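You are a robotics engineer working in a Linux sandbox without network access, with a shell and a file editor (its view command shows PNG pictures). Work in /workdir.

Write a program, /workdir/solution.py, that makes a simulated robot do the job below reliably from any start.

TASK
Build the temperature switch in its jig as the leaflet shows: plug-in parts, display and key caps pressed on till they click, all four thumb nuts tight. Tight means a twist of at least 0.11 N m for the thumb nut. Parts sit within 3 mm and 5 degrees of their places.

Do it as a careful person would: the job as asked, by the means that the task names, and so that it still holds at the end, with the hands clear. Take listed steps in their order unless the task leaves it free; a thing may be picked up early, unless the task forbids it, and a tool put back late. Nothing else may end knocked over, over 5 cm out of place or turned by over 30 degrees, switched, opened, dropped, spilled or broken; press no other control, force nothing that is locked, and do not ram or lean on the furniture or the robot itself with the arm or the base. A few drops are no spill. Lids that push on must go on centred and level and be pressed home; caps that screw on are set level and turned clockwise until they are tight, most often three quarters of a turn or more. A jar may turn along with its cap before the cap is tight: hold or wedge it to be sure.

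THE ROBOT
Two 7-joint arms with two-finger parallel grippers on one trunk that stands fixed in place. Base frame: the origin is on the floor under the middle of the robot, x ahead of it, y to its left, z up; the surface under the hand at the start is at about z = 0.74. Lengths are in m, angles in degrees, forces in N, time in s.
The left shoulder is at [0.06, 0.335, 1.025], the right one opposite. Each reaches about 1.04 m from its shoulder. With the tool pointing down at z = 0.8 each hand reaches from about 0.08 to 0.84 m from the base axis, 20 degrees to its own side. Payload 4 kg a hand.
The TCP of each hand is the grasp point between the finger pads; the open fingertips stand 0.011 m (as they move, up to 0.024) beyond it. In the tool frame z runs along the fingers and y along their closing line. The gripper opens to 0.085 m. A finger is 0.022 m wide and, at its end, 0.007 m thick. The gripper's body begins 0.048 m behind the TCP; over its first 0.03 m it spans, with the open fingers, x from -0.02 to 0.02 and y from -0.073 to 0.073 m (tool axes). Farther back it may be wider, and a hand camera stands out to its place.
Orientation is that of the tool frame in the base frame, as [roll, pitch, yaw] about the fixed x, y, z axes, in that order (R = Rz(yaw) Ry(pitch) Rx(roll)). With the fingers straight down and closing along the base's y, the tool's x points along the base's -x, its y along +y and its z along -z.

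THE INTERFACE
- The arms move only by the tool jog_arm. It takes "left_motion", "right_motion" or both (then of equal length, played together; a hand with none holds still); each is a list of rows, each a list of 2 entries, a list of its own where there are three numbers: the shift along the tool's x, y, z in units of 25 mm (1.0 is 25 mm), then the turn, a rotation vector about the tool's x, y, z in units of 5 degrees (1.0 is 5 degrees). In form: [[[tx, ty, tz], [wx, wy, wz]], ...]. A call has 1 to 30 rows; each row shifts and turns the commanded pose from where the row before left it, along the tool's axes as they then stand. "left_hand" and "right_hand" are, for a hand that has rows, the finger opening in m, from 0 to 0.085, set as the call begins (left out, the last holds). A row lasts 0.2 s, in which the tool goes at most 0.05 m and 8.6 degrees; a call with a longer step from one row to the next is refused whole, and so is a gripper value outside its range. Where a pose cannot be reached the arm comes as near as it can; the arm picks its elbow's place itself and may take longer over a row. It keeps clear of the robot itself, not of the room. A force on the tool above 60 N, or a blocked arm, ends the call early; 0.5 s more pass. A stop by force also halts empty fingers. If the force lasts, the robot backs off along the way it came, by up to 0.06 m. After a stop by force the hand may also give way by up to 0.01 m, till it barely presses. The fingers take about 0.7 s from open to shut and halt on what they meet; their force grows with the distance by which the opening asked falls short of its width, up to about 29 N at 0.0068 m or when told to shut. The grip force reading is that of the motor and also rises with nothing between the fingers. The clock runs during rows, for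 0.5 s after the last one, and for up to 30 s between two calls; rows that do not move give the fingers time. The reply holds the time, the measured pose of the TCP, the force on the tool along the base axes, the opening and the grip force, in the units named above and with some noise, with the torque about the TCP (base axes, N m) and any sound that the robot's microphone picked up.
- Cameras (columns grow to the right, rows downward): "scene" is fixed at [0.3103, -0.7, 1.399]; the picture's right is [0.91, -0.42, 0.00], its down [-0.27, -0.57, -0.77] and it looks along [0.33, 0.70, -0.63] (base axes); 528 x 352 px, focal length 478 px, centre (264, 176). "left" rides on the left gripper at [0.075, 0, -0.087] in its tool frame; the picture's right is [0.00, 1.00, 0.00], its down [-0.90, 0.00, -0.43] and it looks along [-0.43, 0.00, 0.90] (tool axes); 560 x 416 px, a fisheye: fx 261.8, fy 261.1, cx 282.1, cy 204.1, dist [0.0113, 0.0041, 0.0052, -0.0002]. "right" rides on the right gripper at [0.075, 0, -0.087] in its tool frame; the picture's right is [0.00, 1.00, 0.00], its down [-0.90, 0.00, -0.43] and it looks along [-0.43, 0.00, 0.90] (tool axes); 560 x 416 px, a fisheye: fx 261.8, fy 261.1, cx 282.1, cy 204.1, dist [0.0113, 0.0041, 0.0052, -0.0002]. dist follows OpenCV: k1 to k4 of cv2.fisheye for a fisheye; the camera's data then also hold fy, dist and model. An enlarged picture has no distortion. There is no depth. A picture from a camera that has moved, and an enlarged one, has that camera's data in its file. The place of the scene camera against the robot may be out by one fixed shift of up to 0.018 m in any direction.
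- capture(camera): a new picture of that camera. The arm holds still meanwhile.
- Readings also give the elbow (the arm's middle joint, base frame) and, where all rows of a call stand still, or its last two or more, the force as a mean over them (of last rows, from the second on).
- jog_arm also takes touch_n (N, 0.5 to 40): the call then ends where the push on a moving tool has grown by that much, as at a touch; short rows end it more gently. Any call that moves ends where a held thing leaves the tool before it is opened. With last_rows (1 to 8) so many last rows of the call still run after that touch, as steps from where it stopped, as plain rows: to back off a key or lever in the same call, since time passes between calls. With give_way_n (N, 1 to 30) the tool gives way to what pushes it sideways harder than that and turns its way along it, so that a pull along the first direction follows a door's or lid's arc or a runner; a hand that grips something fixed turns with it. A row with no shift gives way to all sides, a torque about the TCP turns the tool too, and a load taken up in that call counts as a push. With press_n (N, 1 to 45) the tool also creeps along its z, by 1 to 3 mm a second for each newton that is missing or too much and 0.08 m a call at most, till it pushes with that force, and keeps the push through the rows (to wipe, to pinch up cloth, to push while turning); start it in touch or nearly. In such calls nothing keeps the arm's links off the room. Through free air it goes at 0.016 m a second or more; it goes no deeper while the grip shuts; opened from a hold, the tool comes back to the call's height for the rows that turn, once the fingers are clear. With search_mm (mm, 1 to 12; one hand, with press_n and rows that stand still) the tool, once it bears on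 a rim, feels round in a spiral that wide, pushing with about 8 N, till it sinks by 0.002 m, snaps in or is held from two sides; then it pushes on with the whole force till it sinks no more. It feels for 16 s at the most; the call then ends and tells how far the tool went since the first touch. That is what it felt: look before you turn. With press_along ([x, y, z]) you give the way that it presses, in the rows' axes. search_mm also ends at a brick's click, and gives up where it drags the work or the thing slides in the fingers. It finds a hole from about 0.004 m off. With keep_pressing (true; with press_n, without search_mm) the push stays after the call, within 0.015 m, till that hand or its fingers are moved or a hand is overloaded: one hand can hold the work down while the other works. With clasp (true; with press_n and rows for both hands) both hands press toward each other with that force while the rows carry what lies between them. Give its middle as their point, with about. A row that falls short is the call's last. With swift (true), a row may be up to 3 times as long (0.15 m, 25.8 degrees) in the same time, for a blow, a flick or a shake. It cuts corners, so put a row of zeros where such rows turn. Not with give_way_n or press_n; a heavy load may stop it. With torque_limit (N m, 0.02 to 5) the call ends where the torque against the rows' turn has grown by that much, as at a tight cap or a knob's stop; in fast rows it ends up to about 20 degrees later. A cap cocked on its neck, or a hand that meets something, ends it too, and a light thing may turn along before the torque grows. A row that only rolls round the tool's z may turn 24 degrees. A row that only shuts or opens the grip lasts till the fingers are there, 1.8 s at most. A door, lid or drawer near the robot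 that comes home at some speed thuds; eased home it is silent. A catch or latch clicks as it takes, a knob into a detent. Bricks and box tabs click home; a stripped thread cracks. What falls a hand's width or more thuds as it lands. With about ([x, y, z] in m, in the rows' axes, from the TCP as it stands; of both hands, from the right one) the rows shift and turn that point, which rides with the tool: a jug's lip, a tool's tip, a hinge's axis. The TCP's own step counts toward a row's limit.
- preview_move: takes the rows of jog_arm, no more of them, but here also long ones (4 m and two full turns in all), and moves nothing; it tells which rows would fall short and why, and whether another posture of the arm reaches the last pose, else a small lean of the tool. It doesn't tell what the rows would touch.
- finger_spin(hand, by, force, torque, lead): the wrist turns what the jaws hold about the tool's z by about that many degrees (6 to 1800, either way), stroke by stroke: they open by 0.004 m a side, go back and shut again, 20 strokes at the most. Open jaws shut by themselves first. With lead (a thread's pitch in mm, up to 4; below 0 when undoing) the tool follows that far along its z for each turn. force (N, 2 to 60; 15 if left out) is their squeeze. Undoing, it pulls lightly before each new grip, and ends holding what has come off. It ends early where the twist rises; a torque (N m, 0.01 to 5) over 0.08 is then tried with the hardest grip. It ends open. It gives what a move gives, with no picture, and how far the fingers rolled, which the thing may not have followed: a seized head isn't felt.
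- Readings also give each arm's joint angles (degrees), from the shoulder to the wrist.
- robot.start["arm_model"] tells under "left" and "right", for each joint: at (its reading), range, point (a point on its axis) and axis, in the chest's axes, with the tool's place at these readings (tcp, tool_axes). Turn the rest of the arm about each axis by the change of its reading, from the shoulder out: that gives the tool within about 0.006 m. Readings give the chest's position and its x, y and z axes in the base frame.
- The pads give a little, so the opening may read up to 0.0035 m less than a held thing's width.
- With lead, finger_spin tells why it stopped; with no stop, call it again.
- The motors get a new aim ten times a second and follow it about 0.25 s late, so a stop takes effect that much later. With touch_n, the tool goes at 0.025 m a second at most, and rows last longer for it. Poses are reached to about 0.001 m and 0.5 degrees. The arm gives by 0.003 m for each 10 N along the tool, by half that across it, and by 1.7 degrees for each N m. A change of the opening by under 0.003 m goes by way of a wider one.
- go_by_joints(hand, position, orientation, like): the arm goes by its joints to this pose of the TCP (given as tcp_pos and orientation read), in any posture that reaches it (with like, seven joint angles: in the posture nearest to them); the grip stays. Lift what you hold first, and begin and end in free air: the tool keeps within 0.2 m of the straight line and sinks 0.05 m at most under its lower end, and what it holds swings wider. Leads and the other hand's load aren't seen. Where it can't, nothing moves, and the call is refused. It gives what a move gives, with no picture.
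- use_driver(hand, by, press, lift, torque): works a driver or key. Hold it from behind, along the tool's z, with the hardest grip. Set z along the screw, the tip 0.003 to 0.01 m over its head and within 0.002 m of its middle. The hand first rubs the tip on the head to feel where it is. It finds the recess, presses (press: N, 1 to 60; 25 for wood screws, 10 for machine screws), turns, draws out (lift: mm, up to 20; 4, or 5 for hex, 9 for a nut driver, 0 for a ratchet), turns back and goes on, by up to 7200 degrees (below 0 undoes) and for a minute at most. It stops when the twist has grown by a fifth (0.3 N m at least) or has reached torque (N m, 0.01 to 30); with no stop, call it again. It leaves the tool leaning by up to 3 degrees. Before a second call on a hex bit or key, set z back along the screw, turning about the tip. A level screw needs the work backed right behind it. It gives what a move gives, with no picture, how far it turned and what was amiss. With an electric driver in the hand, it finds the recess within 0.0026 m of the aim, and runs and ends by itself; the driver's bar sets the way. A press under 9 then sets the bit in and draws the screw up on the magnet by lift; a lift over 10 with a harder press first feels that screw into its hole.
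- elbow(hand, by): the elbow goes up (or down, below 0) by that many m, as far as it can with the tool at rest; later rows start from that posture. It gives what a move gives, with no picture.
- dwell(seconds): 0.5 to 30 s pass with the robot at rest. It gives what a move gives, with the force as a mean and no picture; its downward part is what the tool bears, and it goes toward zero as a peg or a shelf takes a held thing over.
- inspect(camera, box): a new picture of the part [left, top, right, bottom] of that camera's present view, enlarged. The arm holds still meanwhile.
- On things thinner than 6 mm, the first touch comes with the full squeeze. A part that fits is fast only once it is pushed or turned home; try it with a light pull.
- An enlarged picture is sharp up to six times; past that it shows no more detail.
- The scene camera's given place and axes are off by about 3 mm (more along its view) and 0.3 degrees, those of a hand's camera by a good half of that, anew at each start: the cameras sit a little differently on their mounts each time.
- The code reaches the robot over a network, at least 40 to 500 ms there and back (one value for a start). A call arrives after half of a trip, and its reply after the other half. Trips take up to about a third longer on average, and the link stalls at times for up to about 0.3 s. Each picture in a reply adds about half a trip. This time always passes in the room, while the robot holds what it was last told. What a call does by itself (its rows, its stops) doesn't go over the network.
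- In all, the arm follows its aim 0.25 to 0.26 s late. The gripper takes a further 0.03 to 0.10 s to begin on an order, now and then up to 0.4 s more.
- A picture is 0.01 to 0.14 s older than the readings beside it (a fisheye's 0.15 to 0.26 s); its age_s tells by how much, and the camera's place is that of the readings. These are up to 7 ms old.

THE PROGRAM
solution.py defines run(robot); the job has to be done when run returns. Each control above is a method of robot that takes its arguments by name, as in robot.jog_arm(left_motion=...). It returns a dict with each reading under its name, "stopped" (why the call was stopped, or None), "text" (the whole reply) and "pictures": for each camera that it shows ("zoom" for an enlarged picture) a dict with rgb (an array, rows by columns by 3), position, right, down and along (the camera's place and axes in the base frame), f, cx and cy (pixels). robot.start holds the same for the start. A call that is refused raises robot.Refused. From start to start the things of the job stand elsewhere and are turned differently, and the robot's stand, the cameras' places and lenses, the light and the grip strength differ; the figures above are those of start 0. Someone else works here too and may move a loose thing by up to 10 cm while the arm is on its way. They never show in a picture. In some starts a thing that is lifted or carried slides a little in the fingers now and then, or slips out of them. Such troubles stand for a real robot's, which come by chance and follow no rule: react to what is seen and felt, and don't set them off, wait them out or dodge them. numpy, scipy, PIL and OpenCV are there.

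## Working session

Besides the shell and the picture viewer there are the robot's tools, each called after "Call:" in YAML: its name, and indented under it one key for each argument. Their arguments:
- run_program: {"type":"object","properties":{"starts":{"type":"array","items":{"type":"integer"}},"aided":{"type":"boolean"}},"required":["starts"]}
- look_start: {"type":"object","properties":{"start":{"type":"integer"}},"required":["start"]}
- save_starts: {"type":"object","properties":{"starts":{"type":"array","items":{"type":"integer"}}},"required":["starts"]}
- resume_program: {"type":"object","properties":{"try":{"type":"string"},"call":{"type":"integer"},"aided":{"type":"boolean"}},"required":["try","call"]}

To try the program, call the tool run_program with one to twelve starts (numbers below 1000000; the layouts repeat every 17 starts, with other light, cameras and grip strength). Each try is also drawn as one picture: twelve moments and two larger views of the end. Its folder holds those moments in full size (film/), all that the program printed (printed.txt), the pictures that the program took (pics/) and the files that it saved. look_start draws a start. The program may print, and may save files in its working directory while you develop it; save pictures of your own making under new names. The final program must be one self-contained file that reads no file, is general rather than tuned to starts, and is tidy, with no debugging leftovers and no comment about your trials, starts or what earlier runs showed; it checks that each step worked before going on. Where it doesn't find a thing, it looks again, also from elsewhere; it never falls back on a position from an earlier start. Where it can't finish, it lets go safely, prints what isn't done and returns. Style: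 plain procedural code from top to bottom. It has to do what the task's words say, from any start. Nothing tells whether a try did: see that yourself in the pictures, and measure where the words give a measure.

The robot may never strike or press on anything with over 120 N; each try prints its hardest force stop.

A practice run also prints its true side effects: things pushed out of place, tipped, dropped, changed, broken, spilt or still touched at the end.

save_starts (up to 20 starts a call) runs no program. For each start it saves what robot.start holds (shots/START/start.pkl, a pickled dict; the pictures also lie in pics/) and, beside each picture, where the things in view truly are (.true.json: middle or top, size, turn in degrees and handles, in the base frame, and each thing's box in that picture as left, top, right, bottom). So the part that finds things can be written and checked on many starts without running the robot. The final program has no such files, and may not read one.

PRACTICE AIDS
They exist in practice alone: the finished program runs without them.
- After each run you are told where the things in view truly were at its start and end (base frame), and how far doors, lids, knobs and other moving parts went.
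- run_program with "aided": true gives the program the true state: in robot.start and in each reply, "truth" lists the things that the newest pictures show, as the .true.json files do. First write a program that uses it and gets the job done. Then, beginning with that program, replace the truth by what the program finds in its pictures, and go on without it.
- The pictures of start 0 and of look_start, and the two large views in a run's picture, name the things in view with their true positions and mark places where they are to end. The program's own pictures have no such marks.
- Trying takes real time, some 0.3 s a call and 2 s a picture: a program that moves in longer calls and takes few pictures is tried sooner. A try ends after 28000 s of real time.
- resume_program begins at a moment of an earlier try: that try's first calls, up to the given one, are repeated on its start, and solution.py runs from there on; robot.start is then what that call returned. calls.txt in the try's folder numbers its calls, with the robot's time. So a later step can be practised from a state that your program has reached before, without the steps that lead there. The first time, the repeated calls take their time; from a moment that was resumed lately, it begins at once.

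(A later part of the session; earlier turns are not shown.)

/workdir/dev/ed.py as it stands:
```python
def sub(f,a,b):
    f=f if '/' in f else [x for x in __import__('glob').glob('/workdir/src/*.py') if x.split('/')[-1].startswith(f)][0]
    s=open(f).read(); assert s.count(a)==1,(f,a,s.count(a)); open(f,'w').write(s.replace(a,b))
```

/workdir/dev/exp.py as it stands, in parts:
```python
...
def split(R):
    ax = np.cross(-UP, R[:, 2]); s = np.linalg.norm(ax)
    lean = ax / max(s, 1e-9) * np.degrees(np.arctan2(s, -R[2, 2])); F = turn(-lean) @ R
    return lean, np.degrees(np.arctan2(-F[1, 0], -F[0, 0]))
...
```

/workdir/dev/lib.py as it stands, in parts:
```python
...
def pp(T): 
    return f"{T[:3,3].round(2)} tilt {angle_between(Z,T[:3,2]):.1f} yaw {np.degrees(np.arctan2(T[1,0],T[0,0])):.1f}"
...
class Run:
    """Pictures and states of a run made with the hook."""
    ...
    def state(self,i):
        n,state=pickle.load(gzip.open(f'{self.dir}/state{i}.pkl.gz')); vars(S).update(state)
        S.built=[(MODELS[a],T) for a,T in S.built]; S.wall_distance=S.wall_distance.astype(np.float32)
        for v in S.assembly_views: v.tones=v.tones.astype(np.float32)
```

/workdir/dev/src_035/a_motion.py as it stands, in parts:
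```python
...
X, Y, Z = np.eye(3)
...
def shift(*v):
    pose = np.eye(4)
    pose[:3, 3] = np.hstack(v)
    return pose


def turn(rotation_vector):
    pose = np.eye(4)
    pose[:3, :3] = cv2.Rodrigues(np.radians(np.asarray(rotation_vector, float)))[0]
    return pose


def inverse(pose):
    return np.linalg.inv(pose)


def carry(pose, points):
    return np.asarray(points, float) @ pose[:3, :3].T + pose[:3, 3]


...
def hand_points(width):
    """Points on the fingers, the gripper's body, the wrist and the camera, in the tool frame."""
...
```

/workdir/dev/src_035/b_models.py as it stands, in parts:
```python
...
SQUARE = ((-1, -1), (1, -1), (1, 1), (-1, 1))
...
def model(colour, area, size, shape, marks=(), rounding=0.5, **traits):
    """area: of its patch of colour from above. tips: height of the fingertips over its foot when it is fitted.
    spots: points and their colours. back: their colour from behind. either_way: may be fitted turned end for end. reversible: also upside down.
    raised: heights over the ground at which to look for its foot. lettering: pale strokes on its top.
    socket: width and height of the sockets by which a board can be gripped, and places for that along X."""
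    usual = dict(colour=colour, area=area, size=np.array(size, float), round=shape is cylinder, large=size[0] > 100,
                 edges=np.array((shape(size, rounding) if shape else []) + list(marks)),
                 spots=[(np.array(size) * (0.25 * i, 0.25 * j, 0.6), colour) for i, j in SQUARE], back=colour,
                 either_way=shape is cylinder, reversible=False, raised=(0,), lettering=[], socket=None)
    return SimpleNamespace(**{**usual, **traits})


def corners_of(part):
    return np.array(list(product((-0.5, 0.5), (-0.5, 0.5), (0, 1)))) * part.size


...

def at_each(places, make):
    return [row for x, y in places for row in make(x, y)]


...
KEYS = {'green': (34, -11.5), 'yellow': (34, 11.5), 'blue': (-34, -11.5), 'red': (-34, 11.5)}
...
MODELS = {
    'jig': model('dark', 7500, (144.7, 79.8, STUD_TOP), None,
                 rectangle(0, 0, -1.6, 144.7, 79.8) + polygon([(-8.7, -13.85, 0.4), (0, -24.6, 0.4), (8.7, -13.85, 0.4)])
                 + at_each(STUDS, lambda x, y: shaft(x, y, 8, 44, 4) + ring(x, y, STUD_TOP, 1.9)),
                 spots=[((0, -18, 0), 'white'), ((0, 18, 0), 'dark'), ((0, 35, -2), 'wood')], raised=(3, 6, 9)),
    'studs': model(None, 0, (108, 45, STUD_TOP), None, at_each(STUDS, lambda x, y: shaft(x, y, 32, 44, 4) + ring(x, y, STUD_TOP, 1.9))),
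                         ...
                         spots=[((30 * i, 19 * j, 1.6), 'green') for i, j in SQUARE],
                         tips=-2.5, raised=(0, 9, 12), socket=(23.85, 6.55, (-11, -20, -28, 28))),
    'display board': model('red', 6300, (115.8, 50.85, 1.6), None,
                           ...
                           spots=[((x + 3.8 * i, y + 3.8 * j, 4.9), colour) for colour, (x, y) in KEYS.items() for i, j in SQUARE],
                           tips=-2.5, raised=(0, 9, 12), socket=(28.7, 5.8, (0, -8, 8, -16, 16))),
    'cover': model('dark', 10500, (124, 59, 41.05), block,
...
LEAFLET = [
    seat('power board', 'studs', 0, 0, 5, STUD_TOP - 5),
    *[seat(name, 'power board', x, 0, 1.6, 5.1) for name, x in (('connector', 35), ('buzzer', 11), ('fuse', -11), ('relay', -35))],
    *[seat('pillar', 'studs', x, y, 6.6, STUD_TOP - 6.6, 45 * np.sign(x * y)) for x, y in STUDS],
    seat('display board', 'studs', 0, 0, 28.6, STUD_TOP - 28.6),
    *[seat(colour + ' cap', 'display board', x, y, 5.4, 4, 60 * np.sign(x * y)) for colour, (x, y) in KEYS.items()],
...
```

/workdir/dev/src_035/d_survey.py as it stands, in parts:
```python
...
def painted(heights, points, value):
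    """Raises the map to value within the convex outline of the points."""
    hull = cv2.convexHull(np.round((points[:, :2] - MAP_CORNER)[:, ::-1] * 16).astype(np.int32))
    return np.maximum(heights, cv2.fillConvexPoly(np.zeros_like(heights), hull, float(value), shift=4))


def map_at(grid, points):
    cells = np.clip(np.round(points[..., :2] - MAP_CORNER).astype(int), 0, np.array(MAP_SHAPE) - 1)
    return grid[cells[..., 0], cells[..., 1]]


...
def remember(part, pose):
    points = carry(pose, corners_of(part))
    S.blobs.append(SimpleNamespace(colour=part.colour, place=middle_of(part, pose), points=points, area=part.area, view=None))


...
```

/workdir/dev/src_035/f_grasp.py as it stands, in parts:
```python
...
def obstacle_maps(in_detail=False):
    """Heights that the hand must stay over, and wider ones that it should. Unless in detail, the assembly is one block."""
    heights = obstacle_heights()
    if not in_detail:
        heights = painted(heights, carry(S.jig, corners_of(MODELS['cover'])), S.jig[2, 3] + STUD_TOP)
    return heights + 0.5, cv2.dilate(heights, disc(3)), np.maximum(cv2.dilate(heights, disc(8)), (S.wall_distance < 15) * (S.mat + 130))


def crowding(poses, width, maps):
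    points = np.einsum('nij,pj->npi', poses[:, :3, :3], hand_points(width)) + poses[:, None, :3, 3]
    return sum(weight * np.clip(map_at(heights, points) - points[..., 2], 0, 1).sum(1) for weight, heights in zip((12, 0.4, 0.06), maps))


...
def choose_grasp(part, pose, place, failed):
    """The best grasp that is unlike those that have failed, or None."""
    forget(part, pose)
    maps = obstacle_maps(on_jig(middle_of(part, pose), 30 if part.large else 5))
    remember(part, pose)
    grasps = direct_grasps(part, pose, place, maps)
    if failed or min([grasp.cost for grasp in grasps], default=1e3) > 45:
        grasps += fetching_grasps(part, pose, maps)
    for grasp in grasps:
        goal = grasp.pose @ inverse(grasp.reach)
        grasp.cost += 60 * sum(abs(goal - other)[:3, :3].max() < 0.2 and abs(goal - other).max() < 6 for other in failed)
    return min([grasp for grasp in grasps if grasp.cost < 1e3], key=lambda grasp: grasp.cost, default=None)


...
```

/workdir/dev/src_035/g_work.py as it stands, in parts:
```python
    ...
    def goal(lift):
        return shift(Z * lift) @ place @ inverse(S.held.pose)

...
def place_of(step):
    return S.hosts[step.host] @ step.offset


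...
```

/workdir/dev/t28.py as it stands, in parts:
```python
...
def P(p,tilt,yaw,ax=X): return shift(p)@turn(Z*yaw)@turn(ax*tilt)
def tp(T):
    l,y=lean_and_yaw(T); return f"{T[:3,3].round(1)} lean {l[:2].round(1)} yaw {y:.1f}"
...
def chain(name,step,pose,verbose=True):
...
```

View /tmp/a.png

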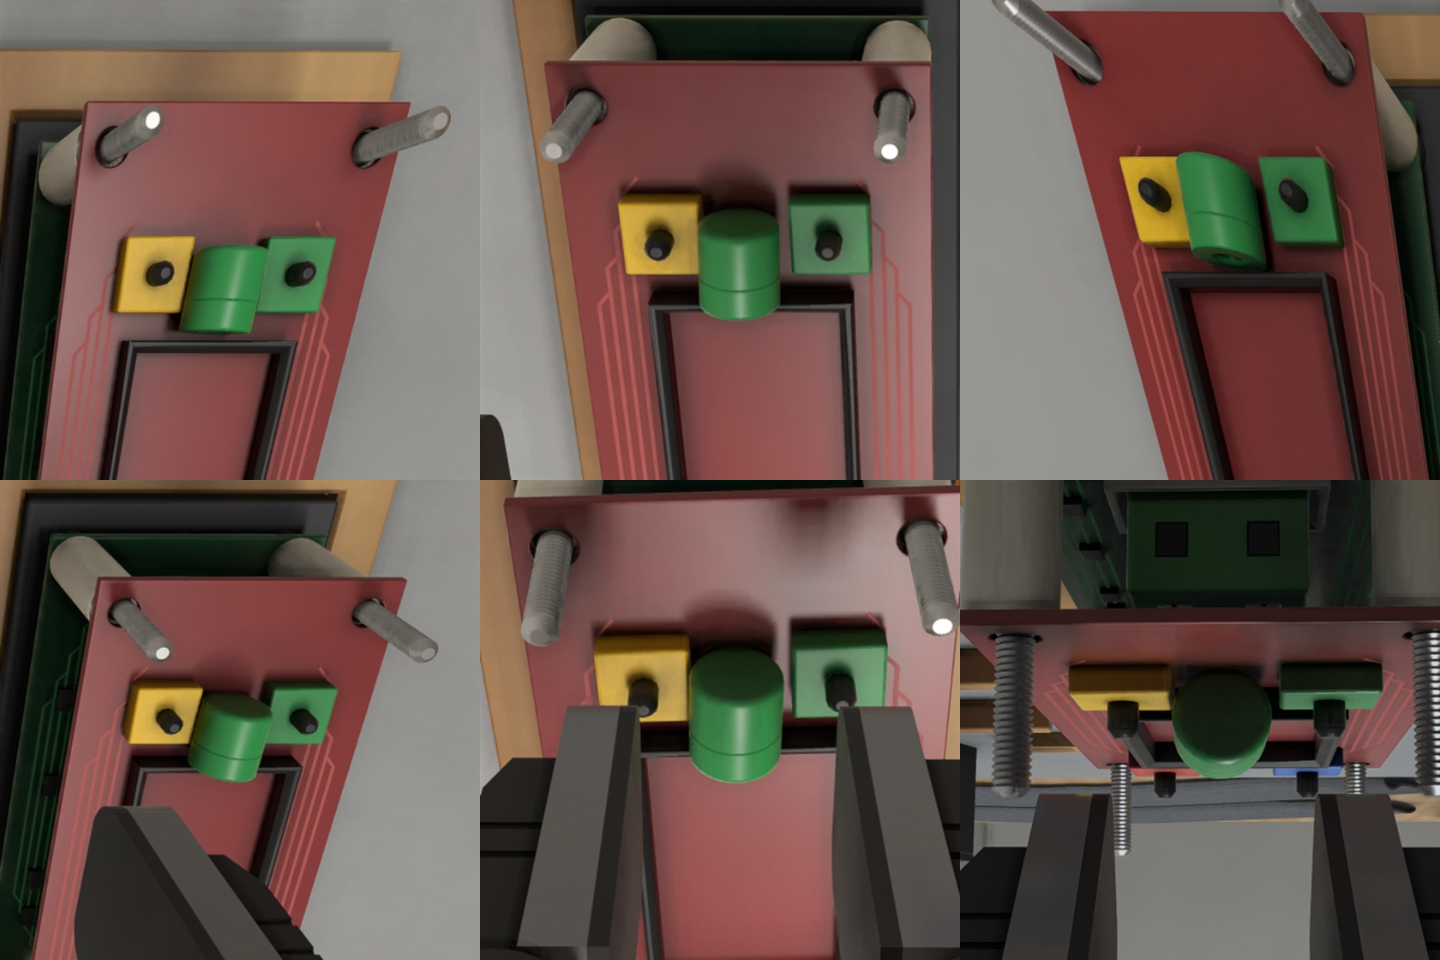

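```bash
cd /workdir; python3 - <<'E'
exec(open('/workdir/dev/ed.py').read())
sub('b_','''    socket: width and height of the sockets by which a board can be gripped, and places for that along X."""''',
'''    socket: width and height of the sockets by which a board can be gripped, and places for that along X.
    fixtures: what stands on a board, each as x, y, length, width and top."""''')
sub('b_',"lettering=[], socket=None)","lettering=[], socket=None, fixtures=[])")
sub('b_','''def at_each(''','''def socket_walls(x, length, width, top):
    return [wall for i in (1, -1) for wall in ((x + i * (length / 2 - 1), 0, 2, width, top), (x, i * (width / 2 - 1), length, 2, top))]


def at_each(''')
sub('b_',"socket=(23.85, 6.55, (-11, -20, -28, 28))),","""socket=(23.85, 6.55, (-11, -20, -28, 28)),
                         fixtures=socket_walls(-35, 20.35, 23.85, 6.55) + socket_walls(-11, 10.45, 23.85, 6.55)
                         + socket_walls(11, 17.35, 17.35, 6.55) + socket_walls(35, 16.9, 24.85, 6.55)),""")
sub('b_',"socket=(28.7, 5.8, (0, -8, 8, -16, 16))),","""socket=(28.7, 5.8, (0, -8, 8, -16, 16)),
                           fixtures=socket_walls(0, 48.65, 28.7, 5.8)
                           + at_each(KEYS.values(), lambda x, y: [(x, y, 10.95, 10.95, 4.9), (x, y, 5, 5, 9.4)])),""")
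sub('d_',"""        points = carry(pose, corners_of(part))
        heights = painted(heights, points, points[:, 2].max())
    return heights""","""        for x, y, length, width, top in [(0, 0, *part.size)] + part.fixtures:
            heights = painted(heights, carry(pose, [(x + i * length / 2, y + j * width / 2, 0) for i, j in SQUARE]), pose[2, 3] + top)
    return heights""")
sub('f_','''def crowding(poses, width, maps):
    points = np.einsum('nij,pj->npi', poses[:, :3, :3], hand_points(width)) + poses[:, None, :3, 3]
    return sum(weight * np.clip(map_at(heights, points) - points[..., 2], 0, 1).sum(1) for weight, heights in zip((12, 0.4, 0.06), maps))
''','''def crowding(poses, gap, maps):
    """A cost for each pose at which the hand cuts into the maps, while it is open by gap or as it shuts."""
    wide, narrow = (np.einsum('nij,pj->npi', poses[:, :3, :3], hand_points(width)) + poses[:, None, :3, 3] for width in (gap, gap - 7))
    shutting, hard, near, far = (np.clip(map_at(heights, points) - points[..., 2], 0, 1).sum(1)
                                 for heights, points in zip((maps[0], *maps), (narrow, wide, wide, wide)))
    return 12 * np.maximum(shutting, hard) + 0.4 * near + 0.06 * far
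''')
sub('f_',"""        grasp.cost += 60 * sum(abs(goal - other)[:3, :3].max() < 0.2 and abs(goal - other).max() < 6 for other in failed)
""","""        for other in failed:
            difference = abs(goal - other)
            grasp.cost += 60 * (difference[:3, :3].max() < 0.2 and difference.max() < 6)
            grasp.cost += 25 * (abs(goal[:3, 1] @ other[:3, 1]) > 0.9 and difference.max() < 30)
""")
E
cat > /tmp/v.py <<'E'
exec(open('/workdir/dev/t28.py').read().split("if __name__")[0])
def lying(p,yaw): return shift(p)@turn(Z*yaw)@turn(X*92)@shift(-Z*5.9)
for name,step,pose in [('035_start1',10,lying([591.3,39,792.4],-3)),('035_start10',12,lying([593,-32.8,793],57)),('035_start10',13,lying([584.7,-27.2,792.5],-143+0)),('035_start35',12,P([567.8,107,786.9],0,0)),('035_start49',4,P([593.2,95.23,768.41],0,-84)),('035_start49',8,P([580.8,16.39,768.4],84,-132.4+90))]:
    print(name); print(chain(name,step,pose))
E
python3 /tmp/v.py; grep -n -A3 DROP runs/035_start1/log.txt | cut -c1-150; sed -n 318,330p runs/035_start1/calls.txt | cut -c1-120
```

```text
035_start1
   green cap [591.61  44.89 792.61] tilt 92.0 yaw -3.0 -> left 181 w10.8 [590.9  30.4 815.1] lean [10.  -0.5] yaw 87.0 rest [0.   0.34 0.94] 2.7s
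        spot [ 664.9 -101.7  773.5] lean [-59.9  16. ] yaw 75.0 0 1.6s
   green cap [ 660.  -120.   750.9] tilt 0.0 yaw -15.0 -> right 3 w10.8 [ 660.  -120.   778.9] lean [ 0. -0.] yaw -150.0 rest None 0.1s
1
035_start10
   blue cap [588.05 -29.59 793.21] tilt 92.0 yaw 57.0 -> right 95 w10.8 [598.4 -36.3 816.4] lean [14.2 21.8] yaw 147.0 rest [0.   0.34 0.94] 2.7s
        spot [ 674.8 -179.6  776.1] lean [ 44.4 -11.9] yaw -105.0 4.6 1.6s
   blue cap [ 680.  -160.   750.8] tilt 0.0 yaw 165.0 -> right 1 w10.8 [ 680.  -160.   778.8] lean [-0.  0.] yaw -150.0 rest None 0.0s
1
035_start10
   red cap [588.25 -31.91 792.71] tilt 92.0 yaw -143.0 -> right 176 w10.8 [576.9 -16.9 813.7] lean [-8. -6.] yaw -53.0 rest [0.   0.34 0.94] 2.7s
        spot [ 680.  -176.2  777. ] lean [62. -0.] yaw -90.0 0 1.5s
   red cap [ 680.  -160.   750.8] tilt 0.0 yaw 180.0 -> right 0 w10.8 [ 680.  -160.   778.8] lean [-0.  0.] yaw -150.0 rest None 0.1s
1
035_start35
   blue cap [567.8 107.  786.9] tilt 0.0 yaw 0.0 -> left 56 w10.8 [559.1 104.7 815.2] lean [ 0. -0.] yaw -165.0 rest [0. 0. 1.] 2.3s
        spot [572.2 344.5 779.2] lean [ 0. -0.] yaw 150.0 0 1.5s
   blue cap [580.  340.  750.9] tilt 0.0 yaw -45.0 -> left 0 w10.8 [580.  340.  778.9] lean [ 0. -0.] yaw 150.0 rest None 0.1s
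1
035_start49
   relay [593.2   95.23 768.41] tilt 0.0 yaw -84.0 -> left 48 w18.9 [592.7  99.7 795.2] lean [ 0. -0.] yaw 96.0 rest [0. 0. 1.] 4.0s
        spot [558.8 -55.7 777.7] lean [ 0. -0.] yaw 105.0 0 1.5s
   relay [560.  -60.  750.9] tilt 0.0 yaw -75.0 -> left 1 w18.9 [560.  -60.  781.8] lean [ 0. -0.] yaw 105.0 rest None 0.0s
1
035_start49
   pillar [580.8   16.39 768.4 ] tilt 84.0 yaw -42.4 -> left 66 w10.0 [561.3  -5.  790.9] lean [ 13.3 -12.1] yaw 47.6 rest [0.   0.17 0.98] 2.5s
        spot [ 660.  -104.4  785.8] lean [-56.   0.] yaw 90.0 0 1.8s
   pillar [ 660.  -120.   750.9] tilt 0.0 yaw -0.0 -> right 3 w10.0 [ 660.  -120.   786.9] lean [ 0. -0.] yaw -150.0 rest None 0.1s
1
448:  DROP green cap [ 8.9  10.24] first 10
449-    #324 t706 r r2 {'right_hand': 8.0} [588.3  46.5 844.5] lean [-0.1 -0.1] yaw -149.8 F[-0.3, -0.4, 0.1] w7.9 j[71.2, -2.7]  
450-    #325 t707 r r3  [588.9  46.6 856.8] lean [-0.  -0.1] yaw -149.8 F[0.5, 0.0, 0.4] w7.9 j[72.7, -2.7]  
451-    #326 t712 r r18  [ 429.2 -400.1 1018.8] lean [ 0.2 -0.3] yaw -90.0 F[-0.5, 0.7, -0.8] w7.9 j[69.3, 99.6]  
318 694.3 s jog_arm
319 696.0 s jog_arm
320 697.6 s jog_arm
321 701.2 s jog_arm
322 703.0 s jog_arm
323 704.4 s jog_arm
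324 705.8 s jog_arm
325 707.2 s jog_arm
326 711.7 s jog_arm
327 715.6 s jog_arm
328 715.9 s inspect
329 718.6 s jog_arm
330 718.9 s inspect
```

```bash
cd /workdir; cat > /tmp/v.py <<'E'
exec(open('/workdir/dev/t28.py').read().split("if __name__")[0])
def lying(p,yaw): return shift(p)@turn(Z*yaw)@turn(X*92)@shift(-Z*5.9)
for name,step,pose in [('035_start1',10,lying([591.3,39,792.4],-3)),('035_start10',12,lying([593,-32.8,793],57)),('035_start10',13,lying([584.7,-27.2,792.5],-143+0))]:
    R=Run(name); R.state(step); st=LEAFLET[step]; part=MODELS[st.name]; failed=[]; print(name, pp(place_of(LEAFLET[9])))
    for k in range(7):
        g=choose_grasp(part,pose,place_of(st),failed); T=g.pose@inverse(g.reach); failed.append(T); H=obstacle_maps(True)[0]
        pts=[carry(T,hand_points(w)) for w in (g.gap,g.gap-7)]
        print('  ',g.hand,round(g.cost),f'w{g.width:.1f}',tp(T),'pen',[round(float((map_at(H,p)-p[:,2]).max()),1) for p in pts],'low',round(pts[0][:,2].min(),1),g.rest[2,:3])
E
python3 /tmp/v.py; awk "/^STEP 12 /,/^END 12 /" runs/035_start10/log.txt | grep -B3 -A1 'pick_up' | cut -c1-200 | sed -n 6,50p
```

```text
035_start1 [590.8   70.15 785.5 ] tilt 0.0 yaw -90.1
   left 181 w10.8 [590.9  30.4 815.1] lean [10.  -0.5] yaw 87.0 pen [4.2, 4.2] low 789.6 [0.   0.34 0.94]
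   left 199 w11.8 [591.3  38.2 815.6] lean [ 2.  -0.1] yaw 177.0 pen [-0.3, -0.2] low 791.1 [0. 1. 0.]
   left 227 w11.8 [591.3  38.2 815.6] lean [ 2.  -0.1] yaw -3.0 pen [-0.3, -0.2] low 791.1 [0. 1. 0.]
   right 233 w10.8 [590.8  30.3 815.5] lean [41.9 -2.2] yaw -93.0 pen [5.0, 5.1] low 790.4 [0.   0.34 0.94]
   left 253 w11.8 [584.8  38.5 816.9] lean [ 1.6 -8.1] yaw 176.9 pen [-0.3, -0.1] low 791.1 [0. 1. 0.]
   right 258 w10.8 [590.8  30.3 815.5] lean [41.9 -2.2] yaw 87.0 pen [5.0, 5.1] low 790.4 [0.   0.34 0.94]
   left 278 w11.8 [597.7  37.8 816.9] lean [2.4 7.9] yaw 177.1 pen [-0.7, -0.5] low 791.1 [0. 1. 0.]
035_start10 [590.68 -79.42 785.4 ] tilt 0.0 yaw -90.1
   right 95 w10.8 [598.4 -36.3 816.4] lean [14.2 21.8] yaw 147.0 pen [3.5, 3.5] low 790.1 [0.   0.34 0.94]
   right 141 w10.8 [599.8 -37.2 816.4] lean [14.2 21.8] yaw -33.0 pen [3.5, 3.5] low 790.1 [0.   0.34 0.94]
   right 205 w10.8 [598.4 -36.3 816.4] lean [14.2 21.8] yaw 147.0 pen [3.5, 3.5] low 790.1 [0.   0.34 0.94]
   right 210 w11.8 [594.9 -31.5 819. ] lean [-5.6  6. ] yaw -122.9 pen [0.0, -0.1] low 793.2 [0. 1. 0.]
   right 235 w10.8 [596.4 -35.  815.7] lean [5.4 8.4] yaw 147.0 pen [13.2, 13.3] low 790.2 [0.   0.34 0.94]
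   left 237 w11.8 [596.9 -28.4 817. ] lean [-19.1  14.7] yaw -122.6 pen [-0.0, -0.0] low 790.1 [0. 1. 0.]
   left 262 w11.8 [595.5 -30.7 818.4] lean [-19.1  14.7] yaw 57.4 pen [-0.1, -0.1] low 791.5 [0. 1. 0.]
035_start10 [590.73 -79.52 785.4 ] tilt 0.0 yaw -90.0
   right 176 w10.8 [576.9 -16.9 813.7] lean [-8. -6.] yaw -53.0 pen [13.6, 13.6] low 788.2 [0.   0.34 0.94]
   right 205 w11.8 [590.2 -22.  815.7] lean [-1.6 -1.2] yaw -143.0 pen [-3.9, -4.1] low 791.2 [0. 1. 0.]
   right 225 w10.8 [576.4 -16.2 814.5] lean [-33.5 -25.3] yaw -53.0 pen [11.1, 11.2] low 789.3 [0.   0.34 0.94]
   right 233 w11.8 [584.6 -26.1 817.7] lean [  8.1 -14. ] yaw -142.7 pen [-4.6, -4.0] low 791.1 [0. 1. 0.]
   right 252 w10.8 [576.4 -16.2 814.5] lean [-33.5 -25.3] yaw 127.0 pen [11.1, 11.2] low 789.3 [0.   0.34 0.94]
   left 258 w11.8 [590.2 -22.  815.7] lean [-1.6 -1.2] yaw 37.0 pen [-3.9, -4.1] low 791.2 [0. 1. 0.]
   left 286 w11.8 [584.6 -26.1 817.7] lean [  8.1 -14. ] yaw 37.3 pen [-4.6, -4.0] low 791.1 [0. 1. 0.]
--
    #477 t955 r r6 {'touch_n': 5} [608.6 -41.9 837.6] lean [14.4 22.6] yaw 147.3 F[-0.5, -0.3, -0.1] w20.2 j[94.5, -55.0]  
    #478 look
    #479 t957 r r8 {'touch_n': 4} [604.1 -39.2 829.2] lean [14.5 22.6] yaw 147.3 F[-0.7, -0.9, 0.9] w19.6 j[92.2, -54.9]  stopped in row 6 (right hand): TOUCH
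  pick_up [0.1s] False share 0.8 
    #480 t959 r r6  [609.1 -44.2 841.6] lean [14.5 22.6] yaw 147.3 F[-0.4, 0.0, 0.4] w20.1 j[94.9, -54.9]  
--
    #494 t1005 r r6 {'touch_n': 5} [608.7 -42.8 838.8] lean [14.3 21.5] yaw -33.1 F[0.0, -0.9, 0.1] w19.7 j[94.0, 114.9]  
    #495 look
    #496 t1007 r r8 {'touch_n': 4} [605.4 -40.4 828.9] lean [13.8 21.5] yaw -33.2 F[0.4, -1.1, 1.4] w19.7 j[92.4, 114.3]  stopped in row 6 (right hand): TOUCH
  pick_up [0.1s] False share 0.92 
    #497 t1009 r r6  [610.3 -42.8 841.7] lean [13.8 21.5] yaw -33.2 F[-0.6, -0.2, 0.2] w19.7 j[95.1, 115.0]  
--
    #511 t1055 r r6 {'touch_n': 5} [600.  -37.3 839.7] lean [5.4 8.2] yaw 147.4 F[-0.1, -0.2, -0.2] w19.7 j[73.5, -60.0]  
    #512 look
    #513 t1056 r r8 {'touch_n': 4} [598.5 -36.1 828.1] lean [5.4 8.1] yaw 147.4 F[-0.4, 0.1, 1.4] w19.2 j[71.8, -59.9]  stopped in row 6 (right hand): TOUCH
  pick_up [0.1s] False share 0.8 
    #514 t1058 r r4  [599.9 -37.7 840.9] lean [5.4 8.2] yaw 147.4 F[-0.4, -0.3, -0.1] w19.7 j[73.6, -59.8]  
--
    #528 t1101 r r6 {'touch_n': 5} [608.5 -42.3 836.8] lean [14.  21.7] yaw 147.0 F[-0.2, -0.2, 0.3] w20.1 j[92.8, -57.6]  
    #529 look
    #530 t1103 r r8 {'touch_n': 4} [604.6 -40.4 828.9] lean [14.  21.6] yaw 147.0 F[0.2, -1.2, 0.8] w20.1 j[90.5, -57.6]  stopped in row 5 (right hand): TOUCH
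  pick_up [0.1s] False share 0.77 
    #531 t1105 r r6  [609.8 -43.1 842.4] lean [14.  21.6] yaw 147.0 F[-0.3, 0.1, -0.2] w20.1 j[93.3, -57.6]  
--
    #545 t1152 r r6 {'touch_n': 5} [607.8 -41.3 837.8] lean [13.5 20.9] yaw -32.6 F[-0.6, -0.2, -0.1] w19.4 j[94.1, 113.2]  
    #546 look
    #547 t1153 r r8 {'touch_n': 4} [604.2 -39.2 829. ] lean [13.7 21.4] yaw -32.6 F[0.2, 0.3, 1.1] w19.4 j[93.3, 112.4]  stopped in row 5 (right hand): TOUCH
  pick_up [0.1s] False share 0.94 
    #548 t1155 r r6  [608.5 -43.1 841. ] lean [13.6 21.5] yaw -32.6 F[-0.9, -1.6, 0.6] w19.4 j[95.6, 113.2]  
--
    #562 t1198 r r6 {'touch_n': 5} [607.5 -42.1 837.6] lean [4.8 7.4] yaw 147.1 F[-0.3, 0.2, -0.7] w20.1 j[73.9, -64.2]  
    #563 look
    #564 t1200 r r8 {'touch_n': 4} [606.5 -41.6 826.5] lean [4.8 7.4] yaw 147.1 F[0.8, -0.4, 2.3] w20.1 j[72.4, -64.2]  stopped in row 6 (right hand): TOUCH
  pick_up [0.1s] False share 0.83 
    #565 t1202 r r6  [607.8 -43.1 841.3] lean [4.8 7.4] yaw 147.1 F[-0.6, 0.6, -0.2] w20.1 j[74.4, -63.9]  
--
    #579 t1243 r r6 {'touch_n': 5} [599.2 -36.7 839.1] lean [4.9 7.8] yaw 147.0 F[0.4, 0.6, 0.9] w20.2 j[73.9, -66.7]  
    #580 look
    #581 t1245 r r8 {'touch_n': 4} [598.3 -36.  828.2] lean [4.9 7.8] yaw 147.0 F[-1.2, -0.6, 0.7] w20.2 j[72.4, -66.8]  stopped in row 5 (right hand): TOUCH
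  pick_up [0.1s] False share 0.8 
    #582 t1246 r r4  [599.6 -36.8 842.5] lean [4.9 7.8] yaw 147.1 F[0.5, 0.3, 0.8] w20.2 j[74.3, -66.5]  
--
    #598 t1290 r r8 {'touch_n': 4} [589.6 -30.3 815.6] lean [1.  1.7] yaw 147.1 F[-0.1, 0.2, 0.6] w19.3 j[64.6, -74.3]  
    #599 t1292 r r3 {'right_hand': 0.0} [589.6 -30.4 815.7] lean [1.4 1.6] yaw 147.1 F[1.1, -0.6, 0.1] w10.7 j[63.9, -74.2]  
```

```bash
cd /workdir; ls; ls dev; wc -l src/*.py; diff -r src dev/src_035
```

```text
dev
pics
runs
shots
solution.py
src
start0
__pycache__
base.py
big.sh
build.py
collect.py
dims.py
drops.py
e1.py
ed.py
ends.sh
exp.py
fit0.py
hook.py
inst.py
lib.py
mont.py
recal.py
show.sh
src_023
src_024
src_028
src_032
src_033
src_034
src_035
stat0.py
stuck.py
t1.py
t10.py
t11.py
t12.py
t2.py
t20.py
t21.py
t22.py
t23.py
t24.py
t25.py
t26.py
t27.py
t28.py
t29.py
t3.py
t4.py
t5.py
t6.py
t7.py
t8.py
t9.py
truths.py
  262 src/a_motion.py
  155 src/b_models.py
  253 src/c_vision.py
  169 src/d_survey.py
  197 src/e_find.py
  196 src/f_grasp.py
  263 src/g_work.py
 1495 total
diff -r src/b_models.py dev/src_035/b_models.py
55,56c55
<     socket: width and height of the sockets by which a board can be gripped, and places for that along X.
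<     fixtures: what stands on a board, each as x, y, length, width and top."""
---
>     socket: width and height of the sockets by which a board can be gripped, and places for that along X."""
60c59
<                  either_way=shape is cylinder, reversible=False, raised=(0,), lettering=[], socket=None, fixtures=[])
---
>                  either_way=shape is cylinder, reversible=False, raised=(0,), lettering=[], socket=None)
78,81d76
< def socket_walls(x, length, width, top):
<     return [wall for i in (1, -1) for wall in ((x + i * (length / 2 - 1), 0, 2, width, top), (x, i * (width / 2 - 1), length, 2, top))]
< 
< 
102,104c97
<                          tips=-2.5, raised=(0, 9, 12), socket=(23.85, 6.55, (-11, -20, -28, 28)),
<                          fixtures=socket_walls(-35, 20.35, 23.85, 6.55) + socket_walls(-11, 10.45, 23.85, 6.55)
<                          + socket_walls(11, 17.35, 17.35, 6.55) + socket_walls(35, 16.9, 24.85, 6.55)),
---
>                          tips=-2.5, raised=(0, 9, 12), socket=(23.85, 6.55, (-11, -20, -28, 28))),
109,111c102
<                            tips=-2.5, raised=(0, 9, 12), socket=(28.7, 5.8, (0, -8, 8, -16, 16)),
<                            fixtures=socket_walls(0, 48.65, 28.7, 5.8)
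<                            + at_each(KEYS.values(), lambda x, y: [(x, y, 10.95, 10.95, 4.9), (x, y, 5, 5, 9.4)])),
---
>                            tips=-2.5, raised=(0, 9, 12), socket=(28.7, 5.8, (0, -8, 8, -16, 16))),
diff -r src/d_survey.py dev/src_035/d_survey.py
167,168c167,168
<         for x, y, length, width, top in [(0, 0, *part.size)] + part.fixtures:
<             heights = painted(heights, carry(pose, [(x + i * length / 2, y + j * width / 2, 0) for i, j in SQUARE]), pose[2, 3] + top)
---
>         points = carry(pose, corners_of(part))
>         heights = painted(heights, points, points[:, 2].max())
diff -r src/f_grasp.py dev/src_035/f_grasp.py
13,18c13,15
< def crowding(poses, gap, maps):
<     """A cost for each pose at which the hand cuts into the maps, while it is open by gap or as it shuts."""
<     wide, narrow = (np.einsum('nij,pj->npi', poses[:, :3, :3], hand_points(width)) + poses[:, None, :3, 3] for width in (gap, gap - 7))
<     shutting, hard, near, far = (np.clip(map_at(heights, points) - points[..., 2], 0, 1).sum(1)
<                                  for heights, points in zip((maps[0], *maps), (narrow, wide, wide, wide)))
<     return 12 * np.maximum(shutting, hard) + 0.4 * near + 0.06 * far
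---
> def crowding(poses, width, maps):
>     points = np.einsum('nij,pj->npi', poses[:, :3, :3], hand_points(width)) + poses[:, None, :3, 3]
>     return sum(weight * np.clip(map_at(heights, points) - points[..., 2], 0, 1).sum(1) for weight, heights in zip((12, 0.4, 0.06), maps))
154,157c151
<         for other in failed:
<             difference = abs(goal - other)
<             grasp.cost += 60 * (difference[:3, :3].max() < 0.2 and difference.max() < 6)
<             grasp.cost += 25 * (abs(goal[:3, 1] @ other[:3, 1]) > 0.9 and difference.max() < 30)
---
>         grasp.cost += 60 * sum(abs(goal - other)[:3, :3].max() < 0.2 and abs(goal - other).max() < 6 for other in failed)
```

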